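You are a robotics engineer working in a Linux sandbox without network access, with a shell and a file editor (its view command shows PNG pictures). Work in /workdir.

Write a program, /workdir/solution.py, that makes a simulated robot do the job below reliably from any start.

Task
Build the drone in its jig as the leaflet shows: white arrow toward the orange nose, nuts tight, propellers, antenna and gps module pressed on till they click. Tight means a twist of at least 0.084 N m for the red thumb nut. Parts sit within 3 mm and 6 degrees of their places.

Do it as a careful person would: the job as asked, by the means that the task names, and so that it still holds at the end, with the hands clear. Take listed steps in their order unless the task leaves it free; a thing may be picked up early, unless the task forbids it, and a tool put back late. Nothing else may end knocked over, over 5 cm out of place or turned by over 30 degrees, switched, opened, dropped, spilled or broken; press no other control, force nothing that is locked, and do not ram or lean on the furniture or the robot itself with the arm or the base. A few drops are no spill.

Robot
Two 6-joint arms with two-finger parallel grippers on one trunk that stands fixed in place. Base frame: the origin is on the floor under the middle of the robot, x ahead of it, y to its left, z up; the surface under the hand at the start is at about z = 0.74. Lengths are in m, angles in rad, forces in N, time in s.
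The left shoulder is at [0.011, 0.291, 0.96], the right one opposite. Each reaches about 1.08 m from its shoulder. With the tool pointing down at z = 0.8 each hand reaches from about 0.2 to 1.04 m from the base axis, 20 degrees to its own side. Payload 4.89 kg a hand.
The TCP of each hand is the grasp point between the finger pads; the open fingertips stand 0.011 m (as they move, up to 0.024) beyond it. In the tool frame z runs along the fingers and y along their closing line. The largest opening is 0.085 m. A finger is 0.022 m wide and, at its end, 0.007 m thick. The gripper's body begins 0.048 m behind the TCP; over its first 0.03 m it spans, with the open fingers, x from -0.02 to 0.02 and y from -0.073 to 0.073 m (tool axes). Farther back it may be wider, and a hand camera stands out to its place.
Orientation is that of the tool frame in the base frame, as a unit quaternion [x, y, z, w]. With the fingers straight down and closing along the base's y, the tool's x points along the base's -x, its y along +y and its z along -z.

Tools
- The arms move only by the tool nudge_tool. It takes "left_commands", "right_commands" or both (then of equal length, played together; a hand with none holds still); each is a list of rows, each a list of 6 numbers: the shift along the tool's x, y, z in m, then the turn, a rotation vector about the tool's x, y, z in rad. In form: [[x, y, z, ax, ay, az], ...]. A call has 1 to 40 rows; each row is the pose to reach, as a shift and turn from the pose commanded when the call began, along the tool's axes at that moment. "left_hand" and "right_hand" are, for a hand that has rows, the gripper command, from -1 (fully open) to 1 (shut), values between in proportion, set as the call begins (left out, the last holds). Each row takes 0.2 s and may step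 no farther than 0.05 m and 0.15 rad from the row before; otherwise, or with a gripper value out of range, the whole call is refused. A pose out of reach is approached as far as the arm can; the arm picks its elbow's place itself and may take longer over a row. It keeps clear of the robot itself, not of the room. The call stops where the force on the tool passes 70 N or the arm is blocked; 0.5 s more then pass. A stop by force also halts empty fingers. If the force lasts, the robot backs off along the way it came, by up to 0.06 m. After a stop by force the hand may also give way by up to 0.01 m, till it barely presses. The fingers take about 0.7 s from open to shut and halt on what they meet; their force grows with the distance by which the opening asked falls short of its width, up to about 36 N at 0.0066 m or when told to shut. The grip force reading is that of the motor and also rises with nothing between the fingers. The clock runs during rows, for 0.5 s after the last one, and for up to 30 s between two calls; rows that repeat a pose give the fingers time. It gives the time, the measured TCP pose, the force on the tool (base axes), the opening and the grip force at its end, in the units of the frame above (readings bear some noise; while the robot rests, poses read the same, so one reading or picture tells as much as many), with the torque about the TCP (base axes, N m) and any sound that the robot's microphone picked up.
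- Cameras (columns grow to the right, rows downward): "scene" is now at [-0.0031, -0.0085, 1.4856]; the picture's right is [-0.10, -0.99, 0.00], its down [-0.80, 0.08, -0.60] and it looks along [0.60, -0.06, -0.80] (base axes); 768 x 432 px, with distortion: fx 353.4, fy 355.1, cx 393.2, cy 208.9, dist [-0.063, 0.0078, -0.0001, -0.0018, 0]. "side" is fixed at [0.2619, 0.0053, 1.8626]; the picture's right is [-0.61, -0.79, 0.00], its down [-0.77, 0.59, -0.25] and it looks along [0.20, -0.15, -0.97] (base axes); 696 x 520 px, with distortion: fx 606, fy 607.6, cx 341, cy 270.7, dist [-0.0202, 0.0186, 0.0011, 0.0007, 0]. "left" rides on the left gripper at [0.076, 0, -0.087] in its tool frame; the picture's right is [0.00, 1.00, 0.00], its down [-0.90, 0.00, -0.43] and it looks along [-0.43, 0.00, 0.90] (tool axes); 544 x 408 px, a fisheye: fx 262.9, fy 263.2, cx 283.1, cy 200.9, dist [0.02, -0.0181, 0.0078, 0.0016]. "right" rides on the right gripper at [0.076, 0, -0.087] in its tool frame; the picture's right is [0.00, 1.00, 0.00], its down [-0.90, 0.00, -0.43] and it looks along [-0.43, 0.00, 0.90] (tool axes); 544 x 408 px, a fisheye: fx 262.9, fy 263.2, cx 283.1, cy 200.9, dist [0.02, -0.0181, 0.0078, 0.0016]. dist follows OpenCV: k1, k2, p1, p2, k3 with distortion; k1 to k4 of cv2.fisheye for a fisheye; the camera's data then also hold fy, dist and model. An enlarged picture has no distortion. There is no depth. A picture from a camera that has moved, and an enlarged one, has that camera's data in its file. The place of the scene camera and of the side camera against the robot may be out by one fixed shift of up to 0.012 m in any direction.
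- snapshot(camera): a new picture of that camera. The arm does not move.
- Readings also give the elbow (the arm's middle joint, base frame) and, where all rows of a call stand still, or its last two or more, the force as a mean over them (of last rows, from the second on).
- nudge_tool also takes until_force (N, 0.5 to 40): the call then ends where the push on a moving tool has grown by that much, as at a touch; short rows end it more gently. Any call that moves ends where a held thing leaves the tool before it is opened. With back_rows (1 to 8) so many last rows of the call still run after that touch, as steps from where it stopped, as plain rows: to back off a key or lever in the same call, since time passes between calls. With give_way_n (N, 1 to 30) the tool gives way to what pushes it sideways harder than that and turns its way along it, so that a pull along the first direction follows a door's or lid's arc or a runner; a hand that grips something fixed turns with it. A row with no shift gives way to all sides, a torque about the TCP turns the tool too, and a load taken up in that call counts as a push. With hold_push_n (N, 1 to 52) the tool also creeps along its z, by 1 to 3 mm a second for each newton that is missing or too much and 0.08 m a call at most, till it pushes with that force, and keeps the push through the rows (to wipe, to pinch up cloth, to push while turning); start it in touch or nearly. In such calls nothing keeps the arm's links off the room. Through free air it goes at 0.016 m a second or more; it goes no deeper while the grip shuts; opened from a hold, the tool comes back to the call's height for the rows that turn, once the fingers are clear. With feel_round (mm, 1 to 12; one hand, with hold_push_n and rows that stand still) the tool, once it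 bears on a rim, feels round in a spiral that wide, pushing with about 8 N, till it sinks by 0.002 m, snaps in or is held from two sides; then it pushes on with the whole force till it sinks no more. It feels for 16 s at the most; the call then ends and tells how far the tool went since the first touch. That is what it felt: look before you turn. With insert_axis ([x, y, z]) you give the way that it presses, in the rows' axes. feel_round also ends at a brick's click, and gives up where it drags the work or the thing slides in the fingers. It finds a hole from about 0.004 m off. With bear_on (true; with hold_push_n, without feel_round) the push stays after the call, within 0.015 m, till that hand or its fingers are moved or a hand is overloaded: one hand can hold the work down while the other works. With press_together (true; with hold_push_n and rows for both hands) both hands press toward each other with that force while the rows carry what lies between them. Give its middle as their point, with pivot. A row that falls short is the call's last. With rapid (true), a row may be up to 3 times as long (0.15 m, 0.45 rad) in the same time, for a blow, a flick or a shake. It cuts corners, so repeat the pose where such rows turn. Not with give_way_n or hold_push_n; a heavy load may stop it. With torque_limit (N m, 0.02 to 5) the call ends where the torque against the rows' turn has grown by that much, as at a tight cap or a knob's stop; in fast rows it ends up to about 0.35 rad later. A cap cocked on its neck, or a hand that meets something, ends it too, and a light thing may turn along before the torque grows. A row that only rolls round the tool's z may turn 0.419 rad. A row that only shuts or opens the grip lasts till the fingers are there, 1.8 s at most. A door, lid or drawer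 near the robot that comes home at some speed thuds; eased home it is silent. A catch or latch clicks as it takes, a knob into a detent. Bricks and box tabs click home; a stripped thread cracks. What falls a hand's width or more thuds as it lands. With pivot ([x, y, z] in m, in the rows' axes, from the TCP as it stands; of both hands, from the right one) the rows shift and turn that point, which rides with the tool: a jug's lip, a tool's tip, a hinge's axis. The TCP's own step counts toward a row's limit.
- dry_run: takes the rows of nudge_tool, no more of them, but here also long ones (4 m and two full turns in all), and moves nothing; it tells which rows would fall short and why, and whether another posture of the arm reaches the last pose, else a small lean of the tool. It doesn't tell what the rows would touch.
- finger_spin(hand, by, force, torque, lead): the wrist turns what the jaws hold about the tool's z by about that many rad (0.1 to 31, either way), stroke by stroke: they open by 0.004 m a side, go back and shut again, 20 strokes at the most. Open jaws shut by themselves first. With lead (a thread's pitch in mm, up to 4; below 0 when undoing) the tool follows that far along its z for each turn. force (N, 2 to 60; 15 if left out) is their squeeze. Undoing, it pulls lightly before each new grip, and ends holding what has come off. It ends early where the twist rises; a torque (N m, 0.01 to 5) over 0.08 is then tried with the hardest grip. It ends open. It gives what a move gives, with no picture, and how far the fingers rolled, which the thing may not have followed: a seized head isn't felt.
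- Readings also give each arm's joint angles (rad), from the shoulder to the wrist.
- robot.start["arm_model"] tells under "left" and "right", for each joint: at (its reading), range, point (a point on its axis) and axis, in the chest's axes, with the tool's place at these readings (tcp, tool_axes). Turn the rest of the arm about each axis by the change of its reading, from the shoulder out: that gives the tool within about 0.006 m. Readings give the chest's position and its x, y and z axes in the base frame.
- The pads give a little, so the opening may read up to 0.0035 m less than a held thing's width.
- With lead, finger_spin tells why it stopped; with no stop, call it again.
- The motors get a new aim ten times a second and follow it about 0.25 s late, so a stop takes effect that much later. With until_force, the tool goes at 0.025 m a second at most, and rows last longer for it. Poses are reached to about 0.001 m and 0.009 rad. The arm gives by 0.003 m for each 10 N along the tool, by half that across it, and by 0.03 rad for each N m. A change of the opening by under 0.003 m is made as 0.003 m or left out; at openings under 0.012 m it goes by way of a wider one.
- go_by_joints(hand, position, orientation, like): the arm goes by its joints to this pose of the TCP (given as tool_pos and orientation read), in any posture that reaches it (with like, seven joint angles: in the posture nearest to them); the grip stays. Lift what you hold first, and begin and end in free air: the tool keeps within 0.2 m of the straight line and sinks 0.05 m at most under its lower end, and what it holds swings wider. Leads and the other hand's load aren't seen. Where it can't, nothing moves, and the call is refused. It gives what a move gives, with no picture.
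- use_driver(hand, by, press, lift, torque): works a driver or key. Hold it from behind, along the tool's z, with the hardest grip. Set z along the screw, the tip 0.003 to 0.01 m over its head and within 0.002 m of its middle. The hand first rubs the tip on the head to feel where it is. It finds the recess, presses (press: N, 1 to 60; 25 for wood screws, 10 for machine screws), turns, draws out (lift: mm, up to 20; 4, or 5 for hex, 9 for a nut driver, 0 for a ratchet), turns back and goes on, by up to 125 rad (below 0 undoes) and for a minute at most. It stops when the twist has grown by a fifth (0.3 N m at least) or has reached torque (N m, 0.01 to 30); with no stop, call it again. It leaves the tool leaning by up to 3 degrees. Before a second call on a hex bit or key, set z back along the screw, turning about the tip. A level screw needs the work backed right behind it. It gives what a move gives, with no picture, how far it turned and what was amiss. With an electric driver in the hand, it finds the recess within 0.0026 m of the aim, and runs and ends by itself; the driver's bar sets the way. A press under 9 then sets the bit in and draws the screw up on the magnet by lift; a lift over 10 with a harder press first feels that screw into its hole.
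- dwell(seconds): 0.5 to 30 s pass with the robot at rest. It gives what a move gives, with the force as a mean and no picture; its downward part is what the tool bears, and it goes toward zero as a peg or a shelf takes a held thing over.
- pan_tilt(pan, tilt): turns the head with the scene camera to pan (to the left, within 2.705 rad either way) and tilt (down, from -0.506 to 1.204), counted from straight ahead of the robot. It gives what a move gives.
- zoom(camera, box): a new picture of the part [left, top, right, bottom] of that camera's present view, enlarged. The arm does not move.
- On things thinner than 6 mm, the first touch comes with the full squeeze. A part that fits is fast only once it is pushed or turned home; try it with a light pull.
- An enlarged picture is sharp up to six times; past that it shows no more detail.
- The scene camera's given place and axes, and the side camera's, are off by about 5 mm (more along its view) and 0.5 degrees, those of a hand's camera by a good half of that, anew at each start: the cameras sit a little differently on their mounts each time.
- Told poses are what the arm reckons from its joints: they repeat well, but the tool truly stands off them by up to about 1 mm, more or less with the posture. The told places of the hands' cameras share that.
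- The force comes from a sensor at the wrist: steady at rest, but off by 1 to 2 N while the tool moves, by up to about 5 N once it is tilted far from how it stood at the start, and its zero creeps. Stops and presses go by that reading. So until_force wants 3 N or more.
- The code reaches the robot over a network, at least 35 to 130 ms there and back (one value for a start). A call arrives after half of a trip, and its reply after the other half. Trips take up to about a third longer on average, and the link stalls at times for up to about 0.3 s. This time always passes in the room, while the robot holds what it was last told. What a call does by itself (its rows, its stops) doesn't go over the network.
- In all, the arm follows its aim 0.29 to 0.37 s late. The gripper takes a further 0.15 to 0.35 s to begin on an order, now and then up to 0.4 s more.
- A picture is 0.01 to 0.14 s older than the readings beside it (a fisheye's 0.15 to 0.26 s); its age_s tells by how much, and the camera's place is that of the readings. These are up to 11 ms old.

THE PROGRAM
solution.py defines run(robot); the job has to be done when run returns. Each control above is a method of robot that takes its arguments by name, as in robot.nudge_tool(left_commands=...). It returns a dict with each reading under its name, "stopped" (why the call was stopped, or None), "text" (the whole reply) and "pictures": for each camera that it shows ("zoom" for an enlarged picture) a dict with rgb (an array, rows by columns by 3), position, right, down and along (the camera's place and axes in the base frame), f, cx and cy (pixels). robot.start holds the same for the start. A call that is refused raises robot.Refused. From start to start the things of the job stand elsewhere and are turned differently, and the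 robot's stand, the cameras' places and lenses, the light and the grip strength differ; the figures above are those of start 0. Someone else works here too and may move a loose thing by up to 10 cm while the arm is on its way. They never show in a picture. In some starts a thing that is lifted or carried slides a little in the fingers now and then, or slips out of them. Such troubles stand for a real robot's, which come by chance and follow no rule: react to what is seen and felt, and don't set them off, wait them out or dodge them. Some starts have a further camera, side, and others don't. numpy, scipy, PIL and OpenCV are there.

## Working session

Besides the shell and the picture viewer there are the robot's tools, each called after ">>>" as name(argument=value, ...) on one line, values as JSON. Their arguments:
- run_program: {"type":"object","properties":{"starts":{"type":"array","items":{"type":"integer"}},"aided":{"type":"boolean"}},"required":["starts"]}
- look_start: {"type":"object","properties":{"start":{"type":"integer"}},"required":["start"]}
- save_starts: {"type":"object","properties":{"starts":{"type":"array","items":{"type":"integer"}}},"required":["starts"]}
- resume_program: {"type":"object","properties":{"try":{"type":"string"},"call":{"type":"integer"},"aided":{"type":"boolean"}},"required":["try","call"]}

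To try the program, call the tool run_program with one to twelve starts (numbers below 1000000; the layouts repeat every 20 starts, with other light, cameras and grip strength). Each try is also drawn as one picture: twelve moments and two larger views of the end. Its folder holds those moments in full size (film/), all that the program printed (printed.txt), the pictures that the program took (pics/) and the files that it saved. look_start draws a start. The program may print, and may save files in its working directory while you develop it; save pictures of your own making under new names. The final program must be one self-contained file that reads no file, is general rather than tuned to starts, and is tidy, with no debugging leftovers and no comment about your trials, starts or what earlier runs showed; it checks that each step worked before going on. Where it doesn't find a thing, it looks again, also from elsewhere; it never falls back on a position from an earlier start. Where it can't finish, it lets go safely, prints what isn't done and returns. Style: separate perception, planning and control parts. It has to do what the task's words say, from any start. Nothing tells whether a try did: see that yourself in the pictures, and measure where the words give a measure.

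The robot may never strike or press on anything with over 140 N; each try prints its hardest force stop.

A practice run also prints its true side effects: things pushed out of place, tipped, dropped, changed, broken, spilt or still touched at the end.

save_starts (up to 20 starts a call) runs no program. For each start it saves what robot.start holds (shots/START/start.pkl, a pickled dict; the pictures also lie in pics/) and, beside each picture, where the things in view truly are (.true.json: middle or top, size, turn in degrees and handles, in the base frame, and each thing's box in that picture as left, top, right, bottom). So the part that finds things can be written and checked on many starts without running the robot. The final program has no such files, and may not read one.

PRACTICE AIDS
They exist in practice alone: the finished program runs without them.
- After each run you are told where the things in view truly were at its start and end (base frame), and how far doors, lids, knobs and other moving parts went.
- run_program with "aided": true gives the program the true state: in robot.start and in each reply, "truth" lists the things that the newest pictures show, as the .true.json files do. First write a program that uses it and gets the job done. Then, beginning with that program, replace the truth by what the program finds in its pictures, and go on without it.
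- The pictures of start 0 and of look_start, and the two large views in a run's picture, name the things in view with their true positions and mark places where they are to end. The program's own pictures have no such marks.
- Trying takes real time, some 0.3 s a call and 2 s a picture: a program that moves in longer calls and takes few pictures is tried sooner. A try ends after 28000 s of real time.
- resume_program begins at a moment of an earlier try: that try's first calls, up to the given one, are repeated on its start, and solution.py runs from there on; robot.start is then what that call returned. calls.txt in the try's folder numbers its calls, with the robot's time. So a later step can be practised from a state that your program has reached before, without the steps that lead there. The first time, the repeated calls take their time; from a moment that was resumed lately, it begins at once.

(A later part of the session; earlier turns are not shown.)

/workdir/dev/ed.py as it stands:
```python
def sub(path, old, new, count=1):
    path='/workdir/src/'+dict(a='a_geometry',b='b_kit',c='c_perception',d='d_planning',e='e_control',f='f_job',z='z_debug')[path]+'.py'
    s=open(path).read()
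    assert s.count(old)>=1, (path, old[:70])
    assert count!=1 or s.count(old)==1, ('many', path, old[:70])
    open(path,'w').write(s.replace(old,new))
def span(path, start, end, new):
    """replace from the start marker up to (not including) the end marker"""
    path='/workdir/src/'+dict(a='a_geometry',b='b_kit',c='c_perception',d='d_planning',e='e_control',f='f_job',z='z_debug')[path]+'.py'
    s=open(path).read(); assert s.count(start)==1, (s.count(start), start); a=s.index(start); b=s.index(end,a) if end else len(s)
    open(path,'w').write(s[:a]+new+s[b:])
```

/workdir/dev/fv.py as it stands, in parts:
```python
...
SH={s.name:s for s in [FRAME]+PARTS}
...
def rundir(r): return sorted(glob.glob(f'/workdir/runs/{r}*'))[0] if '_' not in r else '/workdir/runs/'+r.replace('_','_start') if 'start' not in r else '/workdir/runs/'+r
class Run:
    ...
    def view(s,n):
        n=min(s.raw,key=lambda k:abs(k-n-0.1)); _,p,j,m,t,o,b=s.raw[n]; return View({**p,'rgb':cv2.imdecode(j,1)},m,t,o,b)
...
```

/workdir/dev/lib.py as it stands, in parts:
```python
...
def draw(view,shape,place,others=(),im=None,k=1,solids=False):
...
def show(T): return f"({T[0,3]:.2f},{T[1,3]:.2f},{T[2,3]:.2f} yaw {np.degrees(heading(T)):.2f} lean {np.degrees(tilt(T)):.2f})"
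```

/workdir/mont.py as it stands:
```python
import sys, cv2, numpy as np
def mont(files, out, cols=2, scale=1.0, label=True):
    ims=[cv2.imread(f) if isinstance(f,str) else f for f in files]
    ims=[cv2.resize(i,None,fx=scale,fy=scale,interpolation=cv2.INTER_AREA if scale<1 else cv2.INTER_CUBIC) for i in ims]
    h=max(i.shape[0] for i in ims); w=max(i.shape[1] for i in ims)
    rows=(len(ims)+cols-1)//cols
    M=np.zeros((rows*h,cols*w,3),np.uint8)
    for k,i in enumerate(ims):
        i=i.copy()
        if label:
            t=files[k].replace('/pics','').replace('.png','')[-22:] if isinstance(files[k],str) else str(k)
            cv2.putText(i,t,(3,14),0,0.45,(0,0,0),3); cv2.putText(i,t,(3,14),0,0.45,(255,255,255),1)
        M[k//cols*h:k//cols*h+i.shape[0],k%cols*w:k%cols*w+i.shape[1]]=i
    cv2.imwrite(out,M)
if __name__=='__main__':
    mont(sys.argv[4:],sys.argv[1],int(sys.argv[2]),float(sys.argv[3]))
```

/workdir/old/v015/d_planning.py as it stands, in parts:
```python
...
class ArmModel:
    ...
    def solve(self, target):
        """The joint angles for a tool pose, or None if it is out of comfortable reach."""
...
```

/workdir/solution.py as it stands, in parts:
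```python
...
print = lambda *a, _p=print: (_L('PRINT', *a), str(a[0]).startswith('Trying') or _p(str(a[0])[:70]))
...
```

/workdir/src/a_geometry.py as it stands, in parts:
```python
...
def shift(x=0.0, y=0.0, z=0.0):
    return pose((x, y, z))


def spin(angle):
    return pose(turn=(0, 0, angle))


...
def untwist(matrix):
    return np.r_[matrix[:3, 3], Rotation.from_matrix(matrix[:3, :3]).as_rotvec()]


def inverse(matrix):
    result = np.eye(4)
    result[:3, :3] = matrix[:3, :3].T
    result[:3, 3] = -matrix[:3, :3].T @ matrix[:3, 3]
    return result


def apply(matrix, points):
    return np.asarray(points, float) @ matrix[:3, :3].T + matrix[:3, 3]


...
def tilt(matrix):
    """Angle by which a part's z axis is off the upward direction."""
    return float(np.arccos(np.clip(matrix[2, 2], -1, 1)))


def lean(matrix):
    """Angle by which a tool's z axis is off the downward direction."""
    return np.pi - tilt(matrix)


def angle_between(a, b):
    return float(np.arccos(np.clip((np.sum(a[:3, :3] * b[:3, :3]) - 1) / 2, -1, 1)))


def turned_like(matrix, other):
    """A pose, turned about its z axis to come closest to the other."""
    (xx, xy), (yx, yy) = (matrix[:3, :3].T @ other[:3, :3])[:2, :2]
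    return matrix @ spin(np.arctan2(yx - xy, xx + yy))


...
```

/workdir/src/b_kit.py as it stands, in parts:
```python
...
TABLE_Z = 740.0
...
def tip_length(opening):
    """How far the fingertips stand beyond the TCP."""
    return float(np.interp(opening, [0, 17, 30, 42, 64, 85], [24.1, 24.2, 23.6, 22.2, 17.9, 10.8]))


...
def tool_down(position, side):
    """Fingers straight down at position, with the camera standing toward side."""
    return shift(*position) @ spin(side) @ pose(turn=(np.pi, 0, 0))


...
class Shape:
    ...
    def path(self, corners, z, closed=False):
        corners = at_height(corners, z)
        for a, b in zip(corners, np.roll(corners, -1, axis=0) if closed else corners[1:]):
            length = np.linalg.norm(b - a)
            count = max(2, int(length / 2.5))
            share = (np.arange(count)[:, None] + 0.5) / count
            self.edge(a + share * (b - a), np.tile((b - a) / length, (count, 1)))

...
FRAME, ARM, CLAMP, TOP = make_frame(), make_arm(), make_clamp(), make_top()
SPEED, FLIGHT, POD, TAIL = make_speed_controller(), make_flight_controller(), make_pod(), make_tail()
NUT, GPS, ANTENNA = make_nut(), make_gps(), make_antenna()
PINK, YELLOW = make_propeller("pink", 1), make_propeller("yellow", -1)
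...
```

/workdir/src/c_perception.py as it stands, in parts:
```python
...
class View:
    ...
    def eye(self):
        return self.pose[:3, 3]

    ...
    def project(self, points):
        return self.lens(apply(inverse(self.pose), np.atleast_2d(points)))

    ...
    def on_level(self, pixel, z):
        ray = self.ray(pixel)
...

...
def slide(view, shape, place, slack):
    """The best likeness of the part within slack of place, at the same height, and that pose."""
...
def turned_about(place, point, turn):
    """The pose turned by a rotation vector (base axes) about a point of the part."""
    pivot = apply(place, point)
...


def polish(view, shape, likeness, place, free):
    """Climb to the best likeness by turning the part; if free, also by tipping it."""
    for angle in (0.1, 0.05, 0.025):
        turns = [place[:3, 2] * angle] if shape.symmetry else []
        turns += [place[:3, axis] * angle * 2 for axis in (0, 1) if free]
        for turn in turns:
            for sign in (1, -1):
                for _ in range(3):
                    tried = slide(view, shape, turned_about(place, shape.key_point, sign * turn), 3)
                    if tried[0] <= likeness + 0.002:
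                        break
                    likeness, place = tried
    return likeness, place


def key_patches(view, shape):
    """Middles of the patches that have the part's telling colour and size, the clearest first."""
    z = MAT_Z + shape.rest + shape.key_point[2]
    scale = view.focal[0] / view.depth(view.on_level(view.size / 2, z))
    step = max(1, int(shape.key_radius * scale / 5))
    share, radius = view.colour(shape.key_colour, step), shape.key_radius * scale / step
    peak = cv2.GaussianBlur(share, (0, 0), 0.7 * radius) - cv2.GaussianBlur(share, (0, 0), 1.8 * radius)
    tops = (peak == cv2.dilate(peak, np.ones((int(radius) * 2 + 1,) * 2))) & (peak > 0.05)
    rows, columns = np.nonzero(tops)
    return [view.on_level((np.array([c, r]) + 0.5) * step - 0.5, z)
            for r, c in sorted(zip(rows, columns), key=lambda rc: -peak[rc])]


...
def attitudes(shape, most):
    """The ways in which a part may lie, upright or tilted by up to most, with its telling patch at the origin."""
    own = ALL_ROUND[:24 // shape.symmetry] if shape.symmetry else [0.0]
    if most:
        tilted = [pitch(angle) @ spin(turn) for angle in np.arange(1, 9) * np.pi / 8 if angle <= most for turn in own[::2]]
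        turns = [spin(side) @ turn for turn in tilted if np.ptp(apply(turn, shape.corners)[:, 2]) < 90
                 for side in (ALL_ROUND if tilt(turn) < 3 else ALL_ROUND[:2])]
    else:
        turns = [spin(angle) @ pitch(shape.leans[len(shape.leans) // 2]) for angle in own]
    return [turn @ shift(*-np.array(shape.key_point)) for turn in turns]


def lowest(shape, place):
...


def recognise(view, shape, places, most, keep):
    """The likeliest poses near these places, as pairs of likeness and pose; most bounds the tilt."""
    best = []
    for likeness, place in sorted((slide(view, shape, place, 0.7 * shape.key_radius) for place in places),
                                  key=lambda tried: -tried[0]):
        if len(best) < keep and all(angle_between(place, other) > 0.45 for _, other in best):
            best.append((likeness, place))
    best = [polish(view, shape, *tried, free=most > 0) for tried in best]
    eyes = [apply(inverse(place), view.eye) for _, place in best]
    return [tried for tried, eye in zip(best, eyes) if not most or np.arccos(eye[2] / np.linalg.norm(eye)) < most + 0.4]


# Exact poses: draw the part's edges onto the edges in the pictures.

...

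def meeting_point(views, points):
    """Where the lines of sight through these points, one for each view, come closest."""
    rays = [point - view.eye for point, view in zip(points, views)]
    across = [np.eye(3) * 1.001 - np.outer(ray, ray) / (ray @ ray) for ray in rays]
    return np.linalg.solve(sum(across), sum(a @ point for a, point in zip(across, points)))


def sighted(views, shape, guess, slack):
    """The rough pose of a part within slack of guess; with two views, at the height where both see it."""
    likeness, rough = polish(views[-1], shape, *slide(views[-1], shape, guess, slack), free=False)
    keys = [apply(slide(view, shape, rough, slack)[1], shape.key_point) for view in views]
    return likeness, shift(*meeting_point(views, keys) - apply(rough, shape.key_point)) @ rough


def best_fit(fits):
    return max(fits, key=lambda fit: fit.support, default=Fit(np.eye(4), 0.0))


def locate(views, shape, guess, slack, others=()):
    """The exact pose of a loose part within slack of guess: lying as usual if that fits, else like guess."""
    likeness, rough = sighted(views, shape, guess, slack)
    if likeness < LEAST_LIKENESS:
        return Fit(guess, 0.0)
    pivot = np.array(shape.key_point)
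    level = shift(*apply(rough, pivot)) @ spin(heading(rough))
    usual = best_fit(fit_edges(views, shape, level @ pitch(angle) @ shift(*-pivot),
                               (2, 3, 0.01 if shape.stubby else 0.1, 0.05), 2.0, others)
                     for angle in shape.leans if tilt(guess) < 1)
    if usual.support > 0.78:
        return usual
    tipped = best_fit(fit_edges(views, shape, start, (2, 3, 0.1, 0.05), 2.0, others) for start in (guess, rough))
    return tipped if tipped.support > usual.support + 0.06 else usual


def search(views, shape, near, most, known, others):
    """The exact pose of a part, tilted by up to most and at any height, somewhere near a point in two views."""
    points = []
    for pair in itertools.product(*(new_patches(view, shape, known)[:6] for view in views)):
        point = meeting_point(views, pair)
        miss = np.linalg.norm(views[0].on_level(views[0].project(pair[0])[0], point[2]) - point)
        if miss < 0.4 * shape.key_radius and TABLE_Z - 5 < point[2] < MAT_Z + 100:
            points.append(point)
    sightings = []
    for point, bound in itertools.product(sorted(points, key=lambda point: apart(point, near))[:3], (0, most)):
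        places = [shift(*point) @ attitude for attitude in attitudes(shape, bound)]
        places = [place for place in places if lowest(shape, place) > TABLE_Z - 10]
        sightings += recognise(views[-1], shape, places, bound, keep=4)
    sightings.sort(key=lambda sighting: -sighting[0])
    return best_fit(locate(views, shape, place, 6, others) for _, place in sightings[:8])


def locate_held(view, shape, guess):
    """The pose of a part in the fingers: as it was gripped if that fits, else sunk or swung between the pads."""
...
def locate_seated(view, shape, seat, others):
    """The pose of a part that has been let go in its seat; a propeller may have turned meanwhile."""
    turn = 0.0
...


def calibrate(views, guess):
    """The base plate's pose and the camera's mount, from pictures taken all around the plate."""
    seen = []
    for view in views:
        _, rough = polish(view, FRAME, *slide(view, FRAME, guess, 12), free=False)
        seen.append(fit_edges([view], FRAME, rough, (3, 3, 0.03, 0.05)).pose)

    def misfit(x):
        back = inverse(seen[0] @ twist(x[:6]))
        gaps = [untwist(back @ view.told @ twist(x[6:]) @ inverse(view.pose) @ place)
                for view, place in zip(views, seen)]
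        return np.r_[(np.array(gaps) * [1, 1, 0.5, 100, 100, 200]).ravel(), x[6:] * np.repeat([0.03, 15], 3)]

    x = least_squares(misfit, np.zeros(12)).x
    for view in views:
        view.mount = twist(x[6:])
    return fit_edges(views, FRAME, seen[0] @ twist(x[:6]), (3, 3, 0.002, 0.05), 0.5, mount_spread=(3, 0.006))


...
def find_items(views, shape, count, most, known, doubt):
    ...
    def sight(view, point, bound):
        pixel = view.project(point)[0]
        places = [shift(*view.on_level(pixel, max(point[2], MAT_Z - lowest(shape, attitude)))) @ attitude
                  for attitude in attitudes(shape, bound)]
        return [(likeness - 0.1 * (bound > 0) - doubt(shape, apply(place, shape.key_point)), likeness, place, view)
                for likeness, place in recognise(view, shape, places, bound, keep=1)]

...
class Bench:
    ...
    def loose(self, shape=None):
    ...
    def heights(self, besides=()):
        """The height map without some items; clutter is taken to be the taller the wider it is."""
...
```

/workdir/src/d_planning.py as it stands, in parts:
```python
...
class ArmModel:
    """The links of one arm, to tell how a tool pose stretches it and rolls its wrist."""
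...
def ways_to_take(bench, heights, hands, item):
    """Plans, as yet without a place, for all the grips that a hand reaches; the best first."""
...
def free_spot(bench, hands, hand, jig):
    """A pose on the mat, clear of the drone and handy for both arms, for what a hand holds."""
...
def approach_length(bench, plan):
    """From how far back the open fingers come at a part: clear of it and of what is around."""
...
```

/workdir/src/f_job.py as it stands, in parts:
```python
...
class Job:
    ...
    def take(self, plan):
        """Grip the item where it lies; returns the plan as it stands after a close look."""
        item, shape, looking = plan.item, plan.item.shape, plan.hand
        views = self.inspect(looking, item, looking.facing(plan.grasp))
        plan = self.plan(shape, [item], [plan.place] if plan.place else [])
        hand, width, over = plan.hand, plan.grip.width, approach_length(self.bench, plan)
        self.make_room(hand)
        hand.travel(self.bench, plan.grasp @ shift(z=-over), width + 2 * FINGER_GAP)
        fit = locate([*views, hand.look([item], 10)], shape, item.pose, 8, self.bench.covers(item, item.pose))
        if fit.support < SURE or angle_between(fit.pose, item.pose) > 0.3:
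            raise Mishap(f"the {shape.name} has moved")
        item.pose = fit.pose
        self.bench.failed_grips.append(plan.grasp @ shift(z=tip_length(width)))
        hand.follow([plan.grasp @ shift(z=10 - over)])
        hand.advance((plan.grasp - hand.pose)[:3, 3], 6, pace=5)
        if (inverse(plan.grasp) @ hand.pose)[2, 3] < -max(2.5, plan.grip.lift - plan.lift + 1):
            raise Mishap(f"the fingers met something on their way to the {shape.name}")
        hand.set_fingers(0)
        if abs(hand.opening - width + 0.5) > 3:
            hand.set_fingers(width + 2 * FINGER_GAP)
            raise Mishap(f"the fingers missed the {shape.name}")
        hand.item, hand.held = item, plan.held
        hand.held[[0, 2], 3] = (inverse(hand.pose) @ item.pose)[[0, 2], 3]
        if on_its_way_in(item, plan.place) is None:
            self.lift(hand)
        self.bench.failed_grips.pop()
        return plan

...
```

```bash
cd /workdir/dev; cat > props.py <<'EOF'
from fv import *
import lib
for r in (1,3,4,7,19):
    R=Run(f'017_{r}'); seen=set(); o=[]
    for f in R.fits:
        if 'propeller' not in f['shape'] or f['n'] in seen or tilt(f['guess'])>0.3: continue
        seen.add(f['n']); sh=SH[f['shape']]; vs=[R.view(k) for k in f['views']]
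        if f['who'].startswith('locate_held'): g=locate_held(vs[0],sh,f['guess']); t='H'
        elif f['who'].startswith('mount'): g=locate_seated(vs[0],sh,f['guess'],f['others']); t='M'
        else: g=locate(vs,sh,f['guess'],8,f['others']); t='L%d'%len(vs)
        e=untwist(inverse(f['guess'])@g.pose)
        o.append(f"{t}:{g.support:.2f}/l{np.degrees(tilt(g.pose)):.1f}/z{e[2]:.1f}"+(f"/y{np.degrees(e[5]):.0f}" if abs(e[5])>.03 else ''))
    print(r,' '.join(o))
R=Run('017_19'); print(sorted(n for n in R.raw if n>598)[:40])
others=[f for f in R.fits if f['n']==603][0]['others']
for ns in ((601,603),(620,622),(655,657),(640,642)):
    vs=[R.view(n) for n in ns]; t0=time.time()
    g=search(vs,YELLOW,np.array([700,20,770.]),np.pi,[],others); print(ns,show(g.pose),round(g.support,2),round(time.time()-t0,1))
    if ns[0]==601: ims=[]
    ims+=[draw(v,YELLOW,g.pose,others,k=0.7) for v in vs]
mont(ims,'/tmp/a.png',4,label=False)
EOF
python3 props.py
```

```text
1 L1:0.88/l0.3/z0.6 L2:0.89/l0.3/z3.9 H:0.72/l1.6/z0.2 H:0.79/l1.6/z0.3 M:0.85/l0.2/z-0.2 L1:0.90/l0.5/z0.7 L2:0.90/l0.4/z3.2 H:0.86/l1.8/z-0.2 M:0.93/l0.5/z-0.1 L1:0.89/l0.3/z-0.1 L2:0.90/l0.4/z2.1/y3 H:0.80/l0.3/z0.2/y2 M:0.96/l0.4/z0.1/y3 L1:0.89/l0.3/z1.1 L2:0.87/l0.3/z2.9/y2 H:0.78/l0.2/z-0.2/y2 M:0.88/l0.7/z0.2/y2
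3 L1:0.88/l0.5/z0.8 L2:0.88/l0.4/z3.4 H:0.75/l2.1/z0.3/y-2 H:0.75/l2.0/z-0.3/y-2 M:0.84/l0.6/z0.0/y-2 L1:0.89/l0.6/z0.9 L2:0.91/l0.7/z0.9/y-2 H:0.78/l2.5/z0.1 M:0.92/l0.7/z0.1 L1:0.87/l14.6/z-7.0 L2:0.93/l14.6/z-1.4/y-4 H:0.76/l0.5/z-0.3/y-3 H:0.75/l1.0/z-0.2/y-3 M:0.95/l0.6/z-0.3/y-3 L1:0.89/l0.4/z0.2 L2:0.93/l0.5/z1.0 H:0.72/l1.5/z-0.1 M:0.93/l0.8/z0.2
4 L1:0.90/l0.2/z1.2 L2:0.86/l0.2/z0.2 H:0.72/l3.2/z0.5 H:0.79/l1.6/z-0.3 H:0.75/l1.6/z-0.3 M:0.85/l0.2/z0.3 L1:0.87/l0.5/z1.0 L2:0.89/l0.6/z0.4/y-2 H:0.55/l1.3/z-0.2 M:0.88/l0.5/z0.6/y-13 L1:0.86/l0.4/z0.3 L2:0.87/l0.5/z1.1 H:0.74/l2.6/z0.1 H:0.72/l2.1/z0.1 M:0.93/l0.3/z0.6 L1:0.88/l0.2/z0.9 L2:0.88/l0.3/z-0.8 H:0.75/l0.8/z-0.3 M:0.87/l0.7/z0.1
7 L1:0.88/l0.2/z-0.1 L2:0.88/l0.4/z1.4 H:0.77/l1.6/z-0.1 M:0.88/l0.6/z0.4 L1:0.88/l0.6/z-0.3 L2:0.90/l0.6/z0.7 H:0.80/l2.7/z-0.0/y-6 H:0.84/l1.6/z-0.1/y-6 H:0.86/l1.7/z-0.0/y-6 M:0.91/l0.9/z-0.5/y-6 L1:0.87/l0.6/z-0.5 L2:0.88/l0.5/z-0.0/y3 H:0.65/l4.2/z-0.2/y6 H:0.71/l0.1/z0.2/y5 M:0.92/l0.6/z-0.9/y5 L1:0.90/l0.3/z0.7 L2:0.88/l0.3/z0.8 H:0.87/l0.2/z-0.1 M:0.87/l0.6/z-0.1
19 L1:0.88/l0.3/z0.5 L2:0.91/l0.4/z1.6 H:0.84/l3.3/z-0.4 H:0.83/l3.2/z-0.3 H:0.81/l0.3/z0.3 M:0.86/l0.3/z-1.0 L1:0.87/l0.4/z1.0 L2:0.88/l0.4/z3.1 H:0.75/l2.4/z-0.2 M:0.95/l0.4/z0.3 L1:0.90/l0.4/z0.8 L2:0.90/l0.6/z0.5 L1:0.85/l0.3/z0.7 L2:0.88/l0.3/z0.9 H:0.70/l0.5/z0.3 H:0.74/l1.9/z-0.3 H:0.74/l2.3/z-0.3 M:0.92/l0.4/z0.4 L1:0.00/l0.0/z0.0 L2:0.19/l3.1/z-4.0/y-8 L3:0.00/l0.0/z0.0 L1:0.40/l20.6/z3.2/y-13 L2:0.17/l3.8/z7.8/y-26 L1:0.38/l19.2/z14.7/y-6 L2:0.00/l0.0/z0.0 L1:0.28/l13.3/z-2.2/y-6 L2:0.00/l0.0/z0.0 L3:0.00/l0.0/z0.0 L1:0.00/l0.0/z0.0
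[599, 601, 603, 606, 613, 614, 617, 618, 620, 622, 625, 626, 629, 630, 633, 634, 637, 638, 640, 643, 648, 649, 652, 653, 655, 657, 661, 667, 668, 671, 672, 675, 676, 679, 680, 683, 684, 687, 688, 690]
(601, 603) (701.41,14.88,793.27 yaw 134.12 lean 80.07) 0.64 1.2
(620, 622) (684.97,11.18,774.86 yaw 129.29 lean 55.31) 0.85 1.6
(655, 657) (686.81,2.56,771.33 yaw -124.38 lean 93.81) 0.31 1.1
(640, 642) (0.00,0.00,0.00 yaw 0.00 lean 0.00) 0.0 0.0
```

View /tmp/a.png

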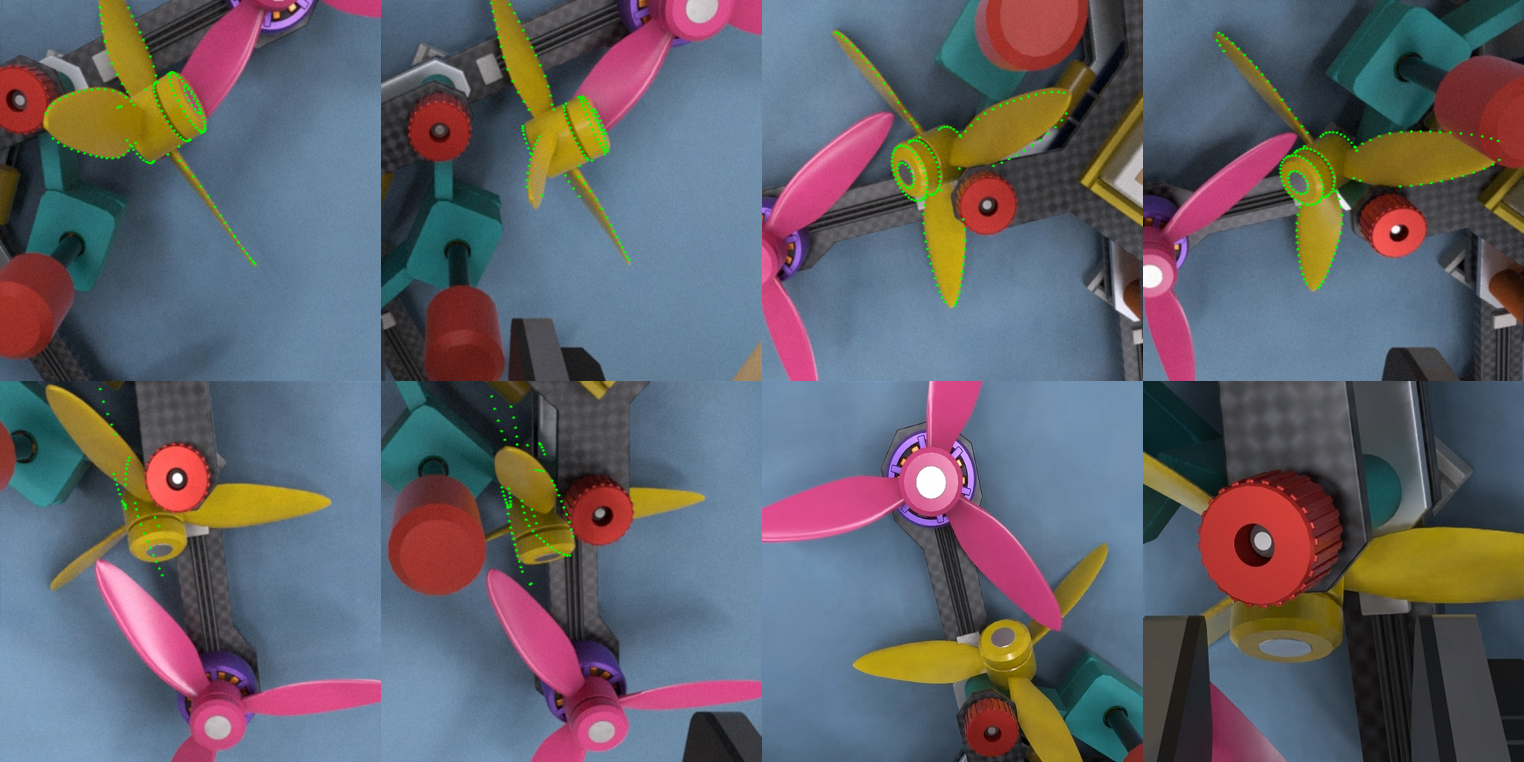

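```bash
cd /workdir/dev; python3 - <<'EOF'
from ed import *
span('c','def meeting_point(','def best_fit(','')
span('c','def polish(view','def key_patches','''def meeting_point(views, points):
    """Where the lines of sight through these points, one for each view, come closest, and by how far they miss it."""
    rays = [point - view.eye for point, view in zip(points, views)]
    across = [np.eye(3) * 1.001 - np.outer(ray, ray) / (ray @ ray) for ray in rays]
    meeting = np.linalg.solve(sum(across), sum(a @ point for a, point in zip(across, points)))
    return meeting, max(np.linalg.norm(a @ (meeting - point)) for a, point in zip(across, points))


def match(views, shape, place, slack):
    """The likeness of a part within slack of place, and its pose; with two views, at the height where both see it."""
    likenesses, places = zip(*(slide(view, shape, place, slack) for view in views))
    point, miss = meeting_point(views, [apply(other, shape.key_point) for other in places])
    return np.mean(likenesses) - 0.03 * miss, shift(*point - apply(place, shape.key_point)) @ place


def polish(views, shape, likeness, place, free=False):
    """Climb to the best likeness by turning the part; if free, also by tipping it."""
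    for angle in (0.1, 0.05, 0.025):
        turns = [place[:3, 2] * angle] if shape.symmetry else []
        turns += [place[:3, axis] * angle * 2 for axis in (0, 1) if free]
        for turn, sign in itertools.product(turns, (1, -1)):
            for _ in range(3):
                tried = match(views, shape, turned_about(place, shape.key_point, sign * turn), 3)
                if tried[0] <= likeness + 0.002:
                    break
                likeness, place = tried
    return likeness, place


''')
span('c','def recognise(','# Exact poses','''def recognise(views, shape, places, most, keep):
    """The likeliest poses near these places, as pairs of likeness and pose; most bounds the tilt."""
    best = []
    for likeness, place in sorted((match(views, shape, place, 0.7 * shape.key_radius) for place in places),
                                  key=lambda tried: -tried[0]):
        if len(best) < keep and all(differ(shape, place, other) > 0.45 for _, other in best):
            best.append((likeness, place))
    best = [polish(views, shape, *tried, free=most > 0) for tried in best]
    eyes = [apply(inverse(place), views[-1].eye) for _, place in best]
    return [tried for tried, eye in zip(best, eyes) if not most or np.arccos(eye[2] / np.linalg.norm(eye)) < most + 0.4]


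def differ(shape, place, other):
    """The angle between two poses of a part, as far as its symmetry lets it show."""
    if not shape.symmetry:
        return angle_between(turned_like(place, other), other)
    return min(angle_between(place @ spin(2 * np.pi * k / shape.symmetry), other) for k in range(shape.symmetry))


''')
sub('c',"likeness, rough = sighted(views, shape, guess, slack)","likeness, rough = polish(views, shape, *match(views, shape, guess, slack))")
sub('c','''        point = meeting_point(views, pair)
        miss = np.linalg.norm(views[0].on_level(views[0].project(pair[0])[0], point[2]) - point)
''','''        point, miss = meeting_point(views, pair)
''')
sub('c',"recognise(views[-1], shape, places, bound, keep=4)","recognise(views, shape, places, bound, keep=6)")
sub('c',"if lowest(shape, place) > TABLE_Z - 10]","if lowest(shape, place) > TABLE_Z - 0.7 * shape.key_radius]")
sub('c',"recognise(view, shape, places, bound, keep=1)","recognise([view], shape, places, bound, keep=1)")
sub('c',"_, rough = polish(view, FRAME, *slide(view, FRAME, guess, 12), free=False)","_, rough = polish([view], FRAME, *slide(view, FRAME, guess, 12))")
sub('c',"for turn in own[::2]]","\n                  for turn in own[::1 if len(own) < 12 else 2]]")
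sub('c',"if angle <= most \n","if angle <= most\n")
sub('f',"angle_between(fit.pose, item.pose) > 0.3","differ(shape, fit.pose, item.pose) > 0.3")
EOF
sed -i 's/for r in (1,3,4,7,19)/for r in (3,)/; s/(640,642)/(655,661)/' props.py; python3 props.py
```

```text
3 L1:0.88/l0.5/z0.8 L2:0.88/l0.4/z3.4 H:0.75/l2.1/z0.3/y-2 H:0.75/l2.0/z-0.3/y-2 M:0.84/l0.6/z0.0/y-2 L1:0.89/l0.6/z0.9 L2:0.91/l0.7/z0.9/y-2 H:0.78/l2.5/z0.1 M:0.92/l0.7/z0.1 L1:0.87/l14.6/z-7.0 L2:0.93/l14.6/z-1.4/y-4 H:0.76/l0.5/z-0.3/y-3 H:0.75/l1.0/z-0.2/y-3 M:0.95/l0.6/z-0.3/y-3 L1:0.89/l0.4/z0.2 L2:0.93/l0.5/z1.0 H:0.72/l1.5/z-0.1 M:0.93/l0.8/z0.2
[599, 601, 603, 606, 613, 614, 617, 618, 620, 622, 625, 626, 629, 630, 633, 634, 637, 638, 640, 643, 648, 649, 652, 653, 655, 657, 661, 667, 668, 671, 672, 675, 676, 679, 680, 683, 684, 687, 688, 690]
(601, 603) (701.27,14.97,793.76 yaw 134.12 lean 80.08) 0.66 4.5
(620, 622) (685.01,11.17,774.97 yaw 129.28 lean 55.28) 0.84 4.2
(655, 657) (684.42,10.85,774.43 yaw 129.76 lean 54.92) 0.81 4.3
(655, 661) (684.61,11.48,774.46 yaw 129.77 lean 54.83) 0.87 4.2
```

View /tmp/a.png

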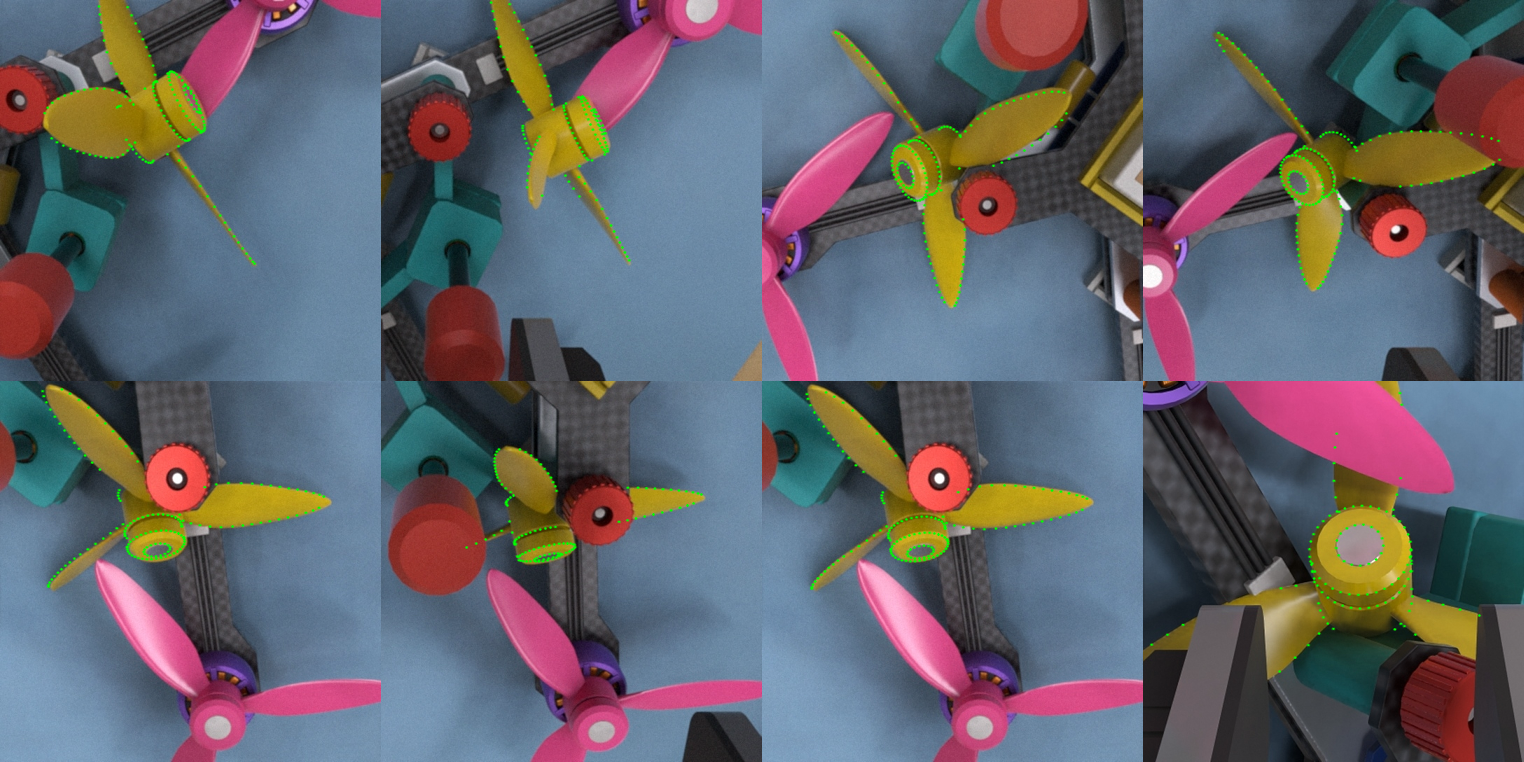

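```bash
cd /workdir/dev; cat > st.py <<'EOF'
from fv import *
import io,zlib
class H: pass
def load(run,n):
    d=rundir(run); st=pickle.load(open(d+'/start.pkl','rb')); hands=[]
    for nm in ('left','right'):
        h=H(); h.name=nm; h.arm=ArmModel(st,nm); h.pose=tool_down((600,250*np.sign(h.arm.shoulder[1]),1000),np.pi); hands.append(h)
    class U(pickle.Unpickler):
        def persistent_load(self,i): return SH[i[1]] if i[0]=='shape' else globals()[i[1]] if i[0]=='class' else None
    j,_=U(io.BytesIO(zlib.decompress(open(f'{d}/state/{n}.pkl','rb').read()))).load()
    j['bench'].__dict__.setdefault('fallen',set())
    return j,hands
def tell(p):
    t=p.grip.tool@shift(z=tip_length(p.grip.width))
    return f"{p.hand.name[0]} {'mount' if p.place else 'aside'} tips {t[:3,3].round(1).tolist()} w{p.grip.width} lean {p.grip.lean:.2f} toollean {np.degrees(lean(p.grasp)):.0f} lift {p.lift:.1f} gripcost {p.grip.cost:.1f} cost {p.cost:.1f}"
if __name__=='__main__':
    j,hands=load('017_19',618); b=j['bench']; R=Run('017_19')
    print([(i.shape.name,show(i.pose)) for i in b.items if i.shape is ANTENNA])
    others=[f for f in R.fits if f['n']==603][0]['others']; print(len(others))
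    it=b.loose()[0]
    for ns in ((601,603),(620,622)):
        it.pose=search([R.view(n) for n in ns],YELLOW,np.array([700,20,770.]),np.pi,[],others).pose
        t0=time.time(); T=ways_to_take(b,b.heights([it]),hands,it); print(len(T),round(time.time()-t0,1))
        for p in T[:4]: print('  ',tell(p),approach_length(b,p))
        p=T[0]; h=p.hand; h.item,h.held,h.opening=it,p.held,p.grip.width; print(show(free_spot(b,hands,h,b.items[0].pose)))
EOF
python3 st.py
```

```text
[('antenna', '(694.26,-19.74,777.90 yaw 29.31 lean 0.03)')]
19
149 0.1
   l aside tips [1.0, -1.7, 9.5] w14.9 lean 0.50 toollean 52 lift 0.0 gripcost 7.5 cost 12.5 35.17001207555984
   l aside tips [1.0, -1.7, 9.5] w14.9 lean -0.50 toollean 52 lift 0.0 gripcost 7.5 cost 13.2 35.17001207555984
   l aside tips [1.7, -2.9, 10.8] w14.9 lean -1.00 toollean 26 lift 0.0 gripcost 12.0 cost 14.9 55
   l aside tips [1.0, -1.7, 9.5] w14.9 lean 0.50 toollean 52 lift 2.5 gripcost 7.5 cost 15.0 33.639347655119195
(555.89,-209.26,750.00 yaw 30.00 lean 0.00)
383 0.2
   l aside tips [0.0, -1.0, 9.1] w14.9 lean 0.25 toollean 42 lift 0.0 gripcost 5.2 cost 22.4 32.242263095822906
   l aside tips [0.0, 0.0, 9.7] w14.9 lean 0.15 toollean 47 lift 1.6 gripcost 1.3 cost 22.8 30.15938007330612
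   l aside tips [0.0, -1.0, 9.1] w14.9 lean 0.25 toollean 42 lift 2.5 gripcost 5.2 cost 23.0 30.392687291214816
   l aside tips [0.0, -1.9, 9.5] w14.9 lean 0.50 toollean 30 lift 0.0 gripcost 7.5 cost 23.0 32.090311951179686
(559.87,-213.61,750.00 yaw 60.00 lean 0.00)
```

```bash
cd /workdir/dev; cat > /tmp/t.py <<'EOF'
import sys; sys.path.insert(0,'/workdir/dev')
from st import *
j,hands=load('017_19',618); b=j['bench']; R=Run('017_19'); ims=[]
for n in (601,622,657):
    v=R.view(n); im=None
    for it in b.items:
        if it.shape in (ANTENNA,TAIL): im=draw(v,it.shape,it.pose,im=im,k=0.7,solids=True)
    ims.append(im)
mont(ims,'/tmp/a.png',3,label=False)
EOF
python3 /tmp/t.py; grep -i antenna ../runs/017_start19/*.txt | tail -3 | cut -c1-200
```

```text
../runs/017_start19/log.txt:[501]    fit locate_held<line_up antenna v[501] (693.6,-19.0,796.7 y29.5 l1.0) s0.88/111 d(-0.02 0.61 -0.05 | 0.8 -0.1 0.0)
../runs/017_start19/log.txt:[505]    lower antenna True gap 0.4
../runs/017_start19/log.txt:[509]    fit mount<fill_one antenna v[509] (694.3,-19.7,777.9 y29.3 l0.0) s0.89/118 d(0.28 -0.08 0.02 | -0.1 -0.0 -0.0)
```

View /tmp/a.png

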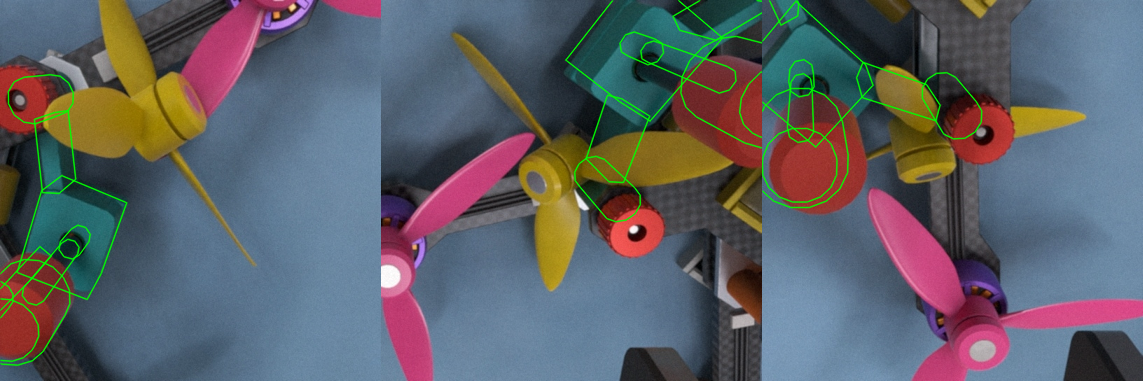

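```bash
cd /workdir && wc -l src/*.py && ls runs | tail -12
```

```text
   134 src/a_geometry.py
   411 src/b_kit.py
   614 src/c_perception.py
   281 src/d_planning.py
   189 src/e_control.py
   378 src/f_job.py
   141 src/z_debug.py
  2148 total
016_start8
016_start9
017_start1
017_start10
017_start11
017_start19
017_start2
017_start3
017_start4
017_start5
017_start7
017_start8
```

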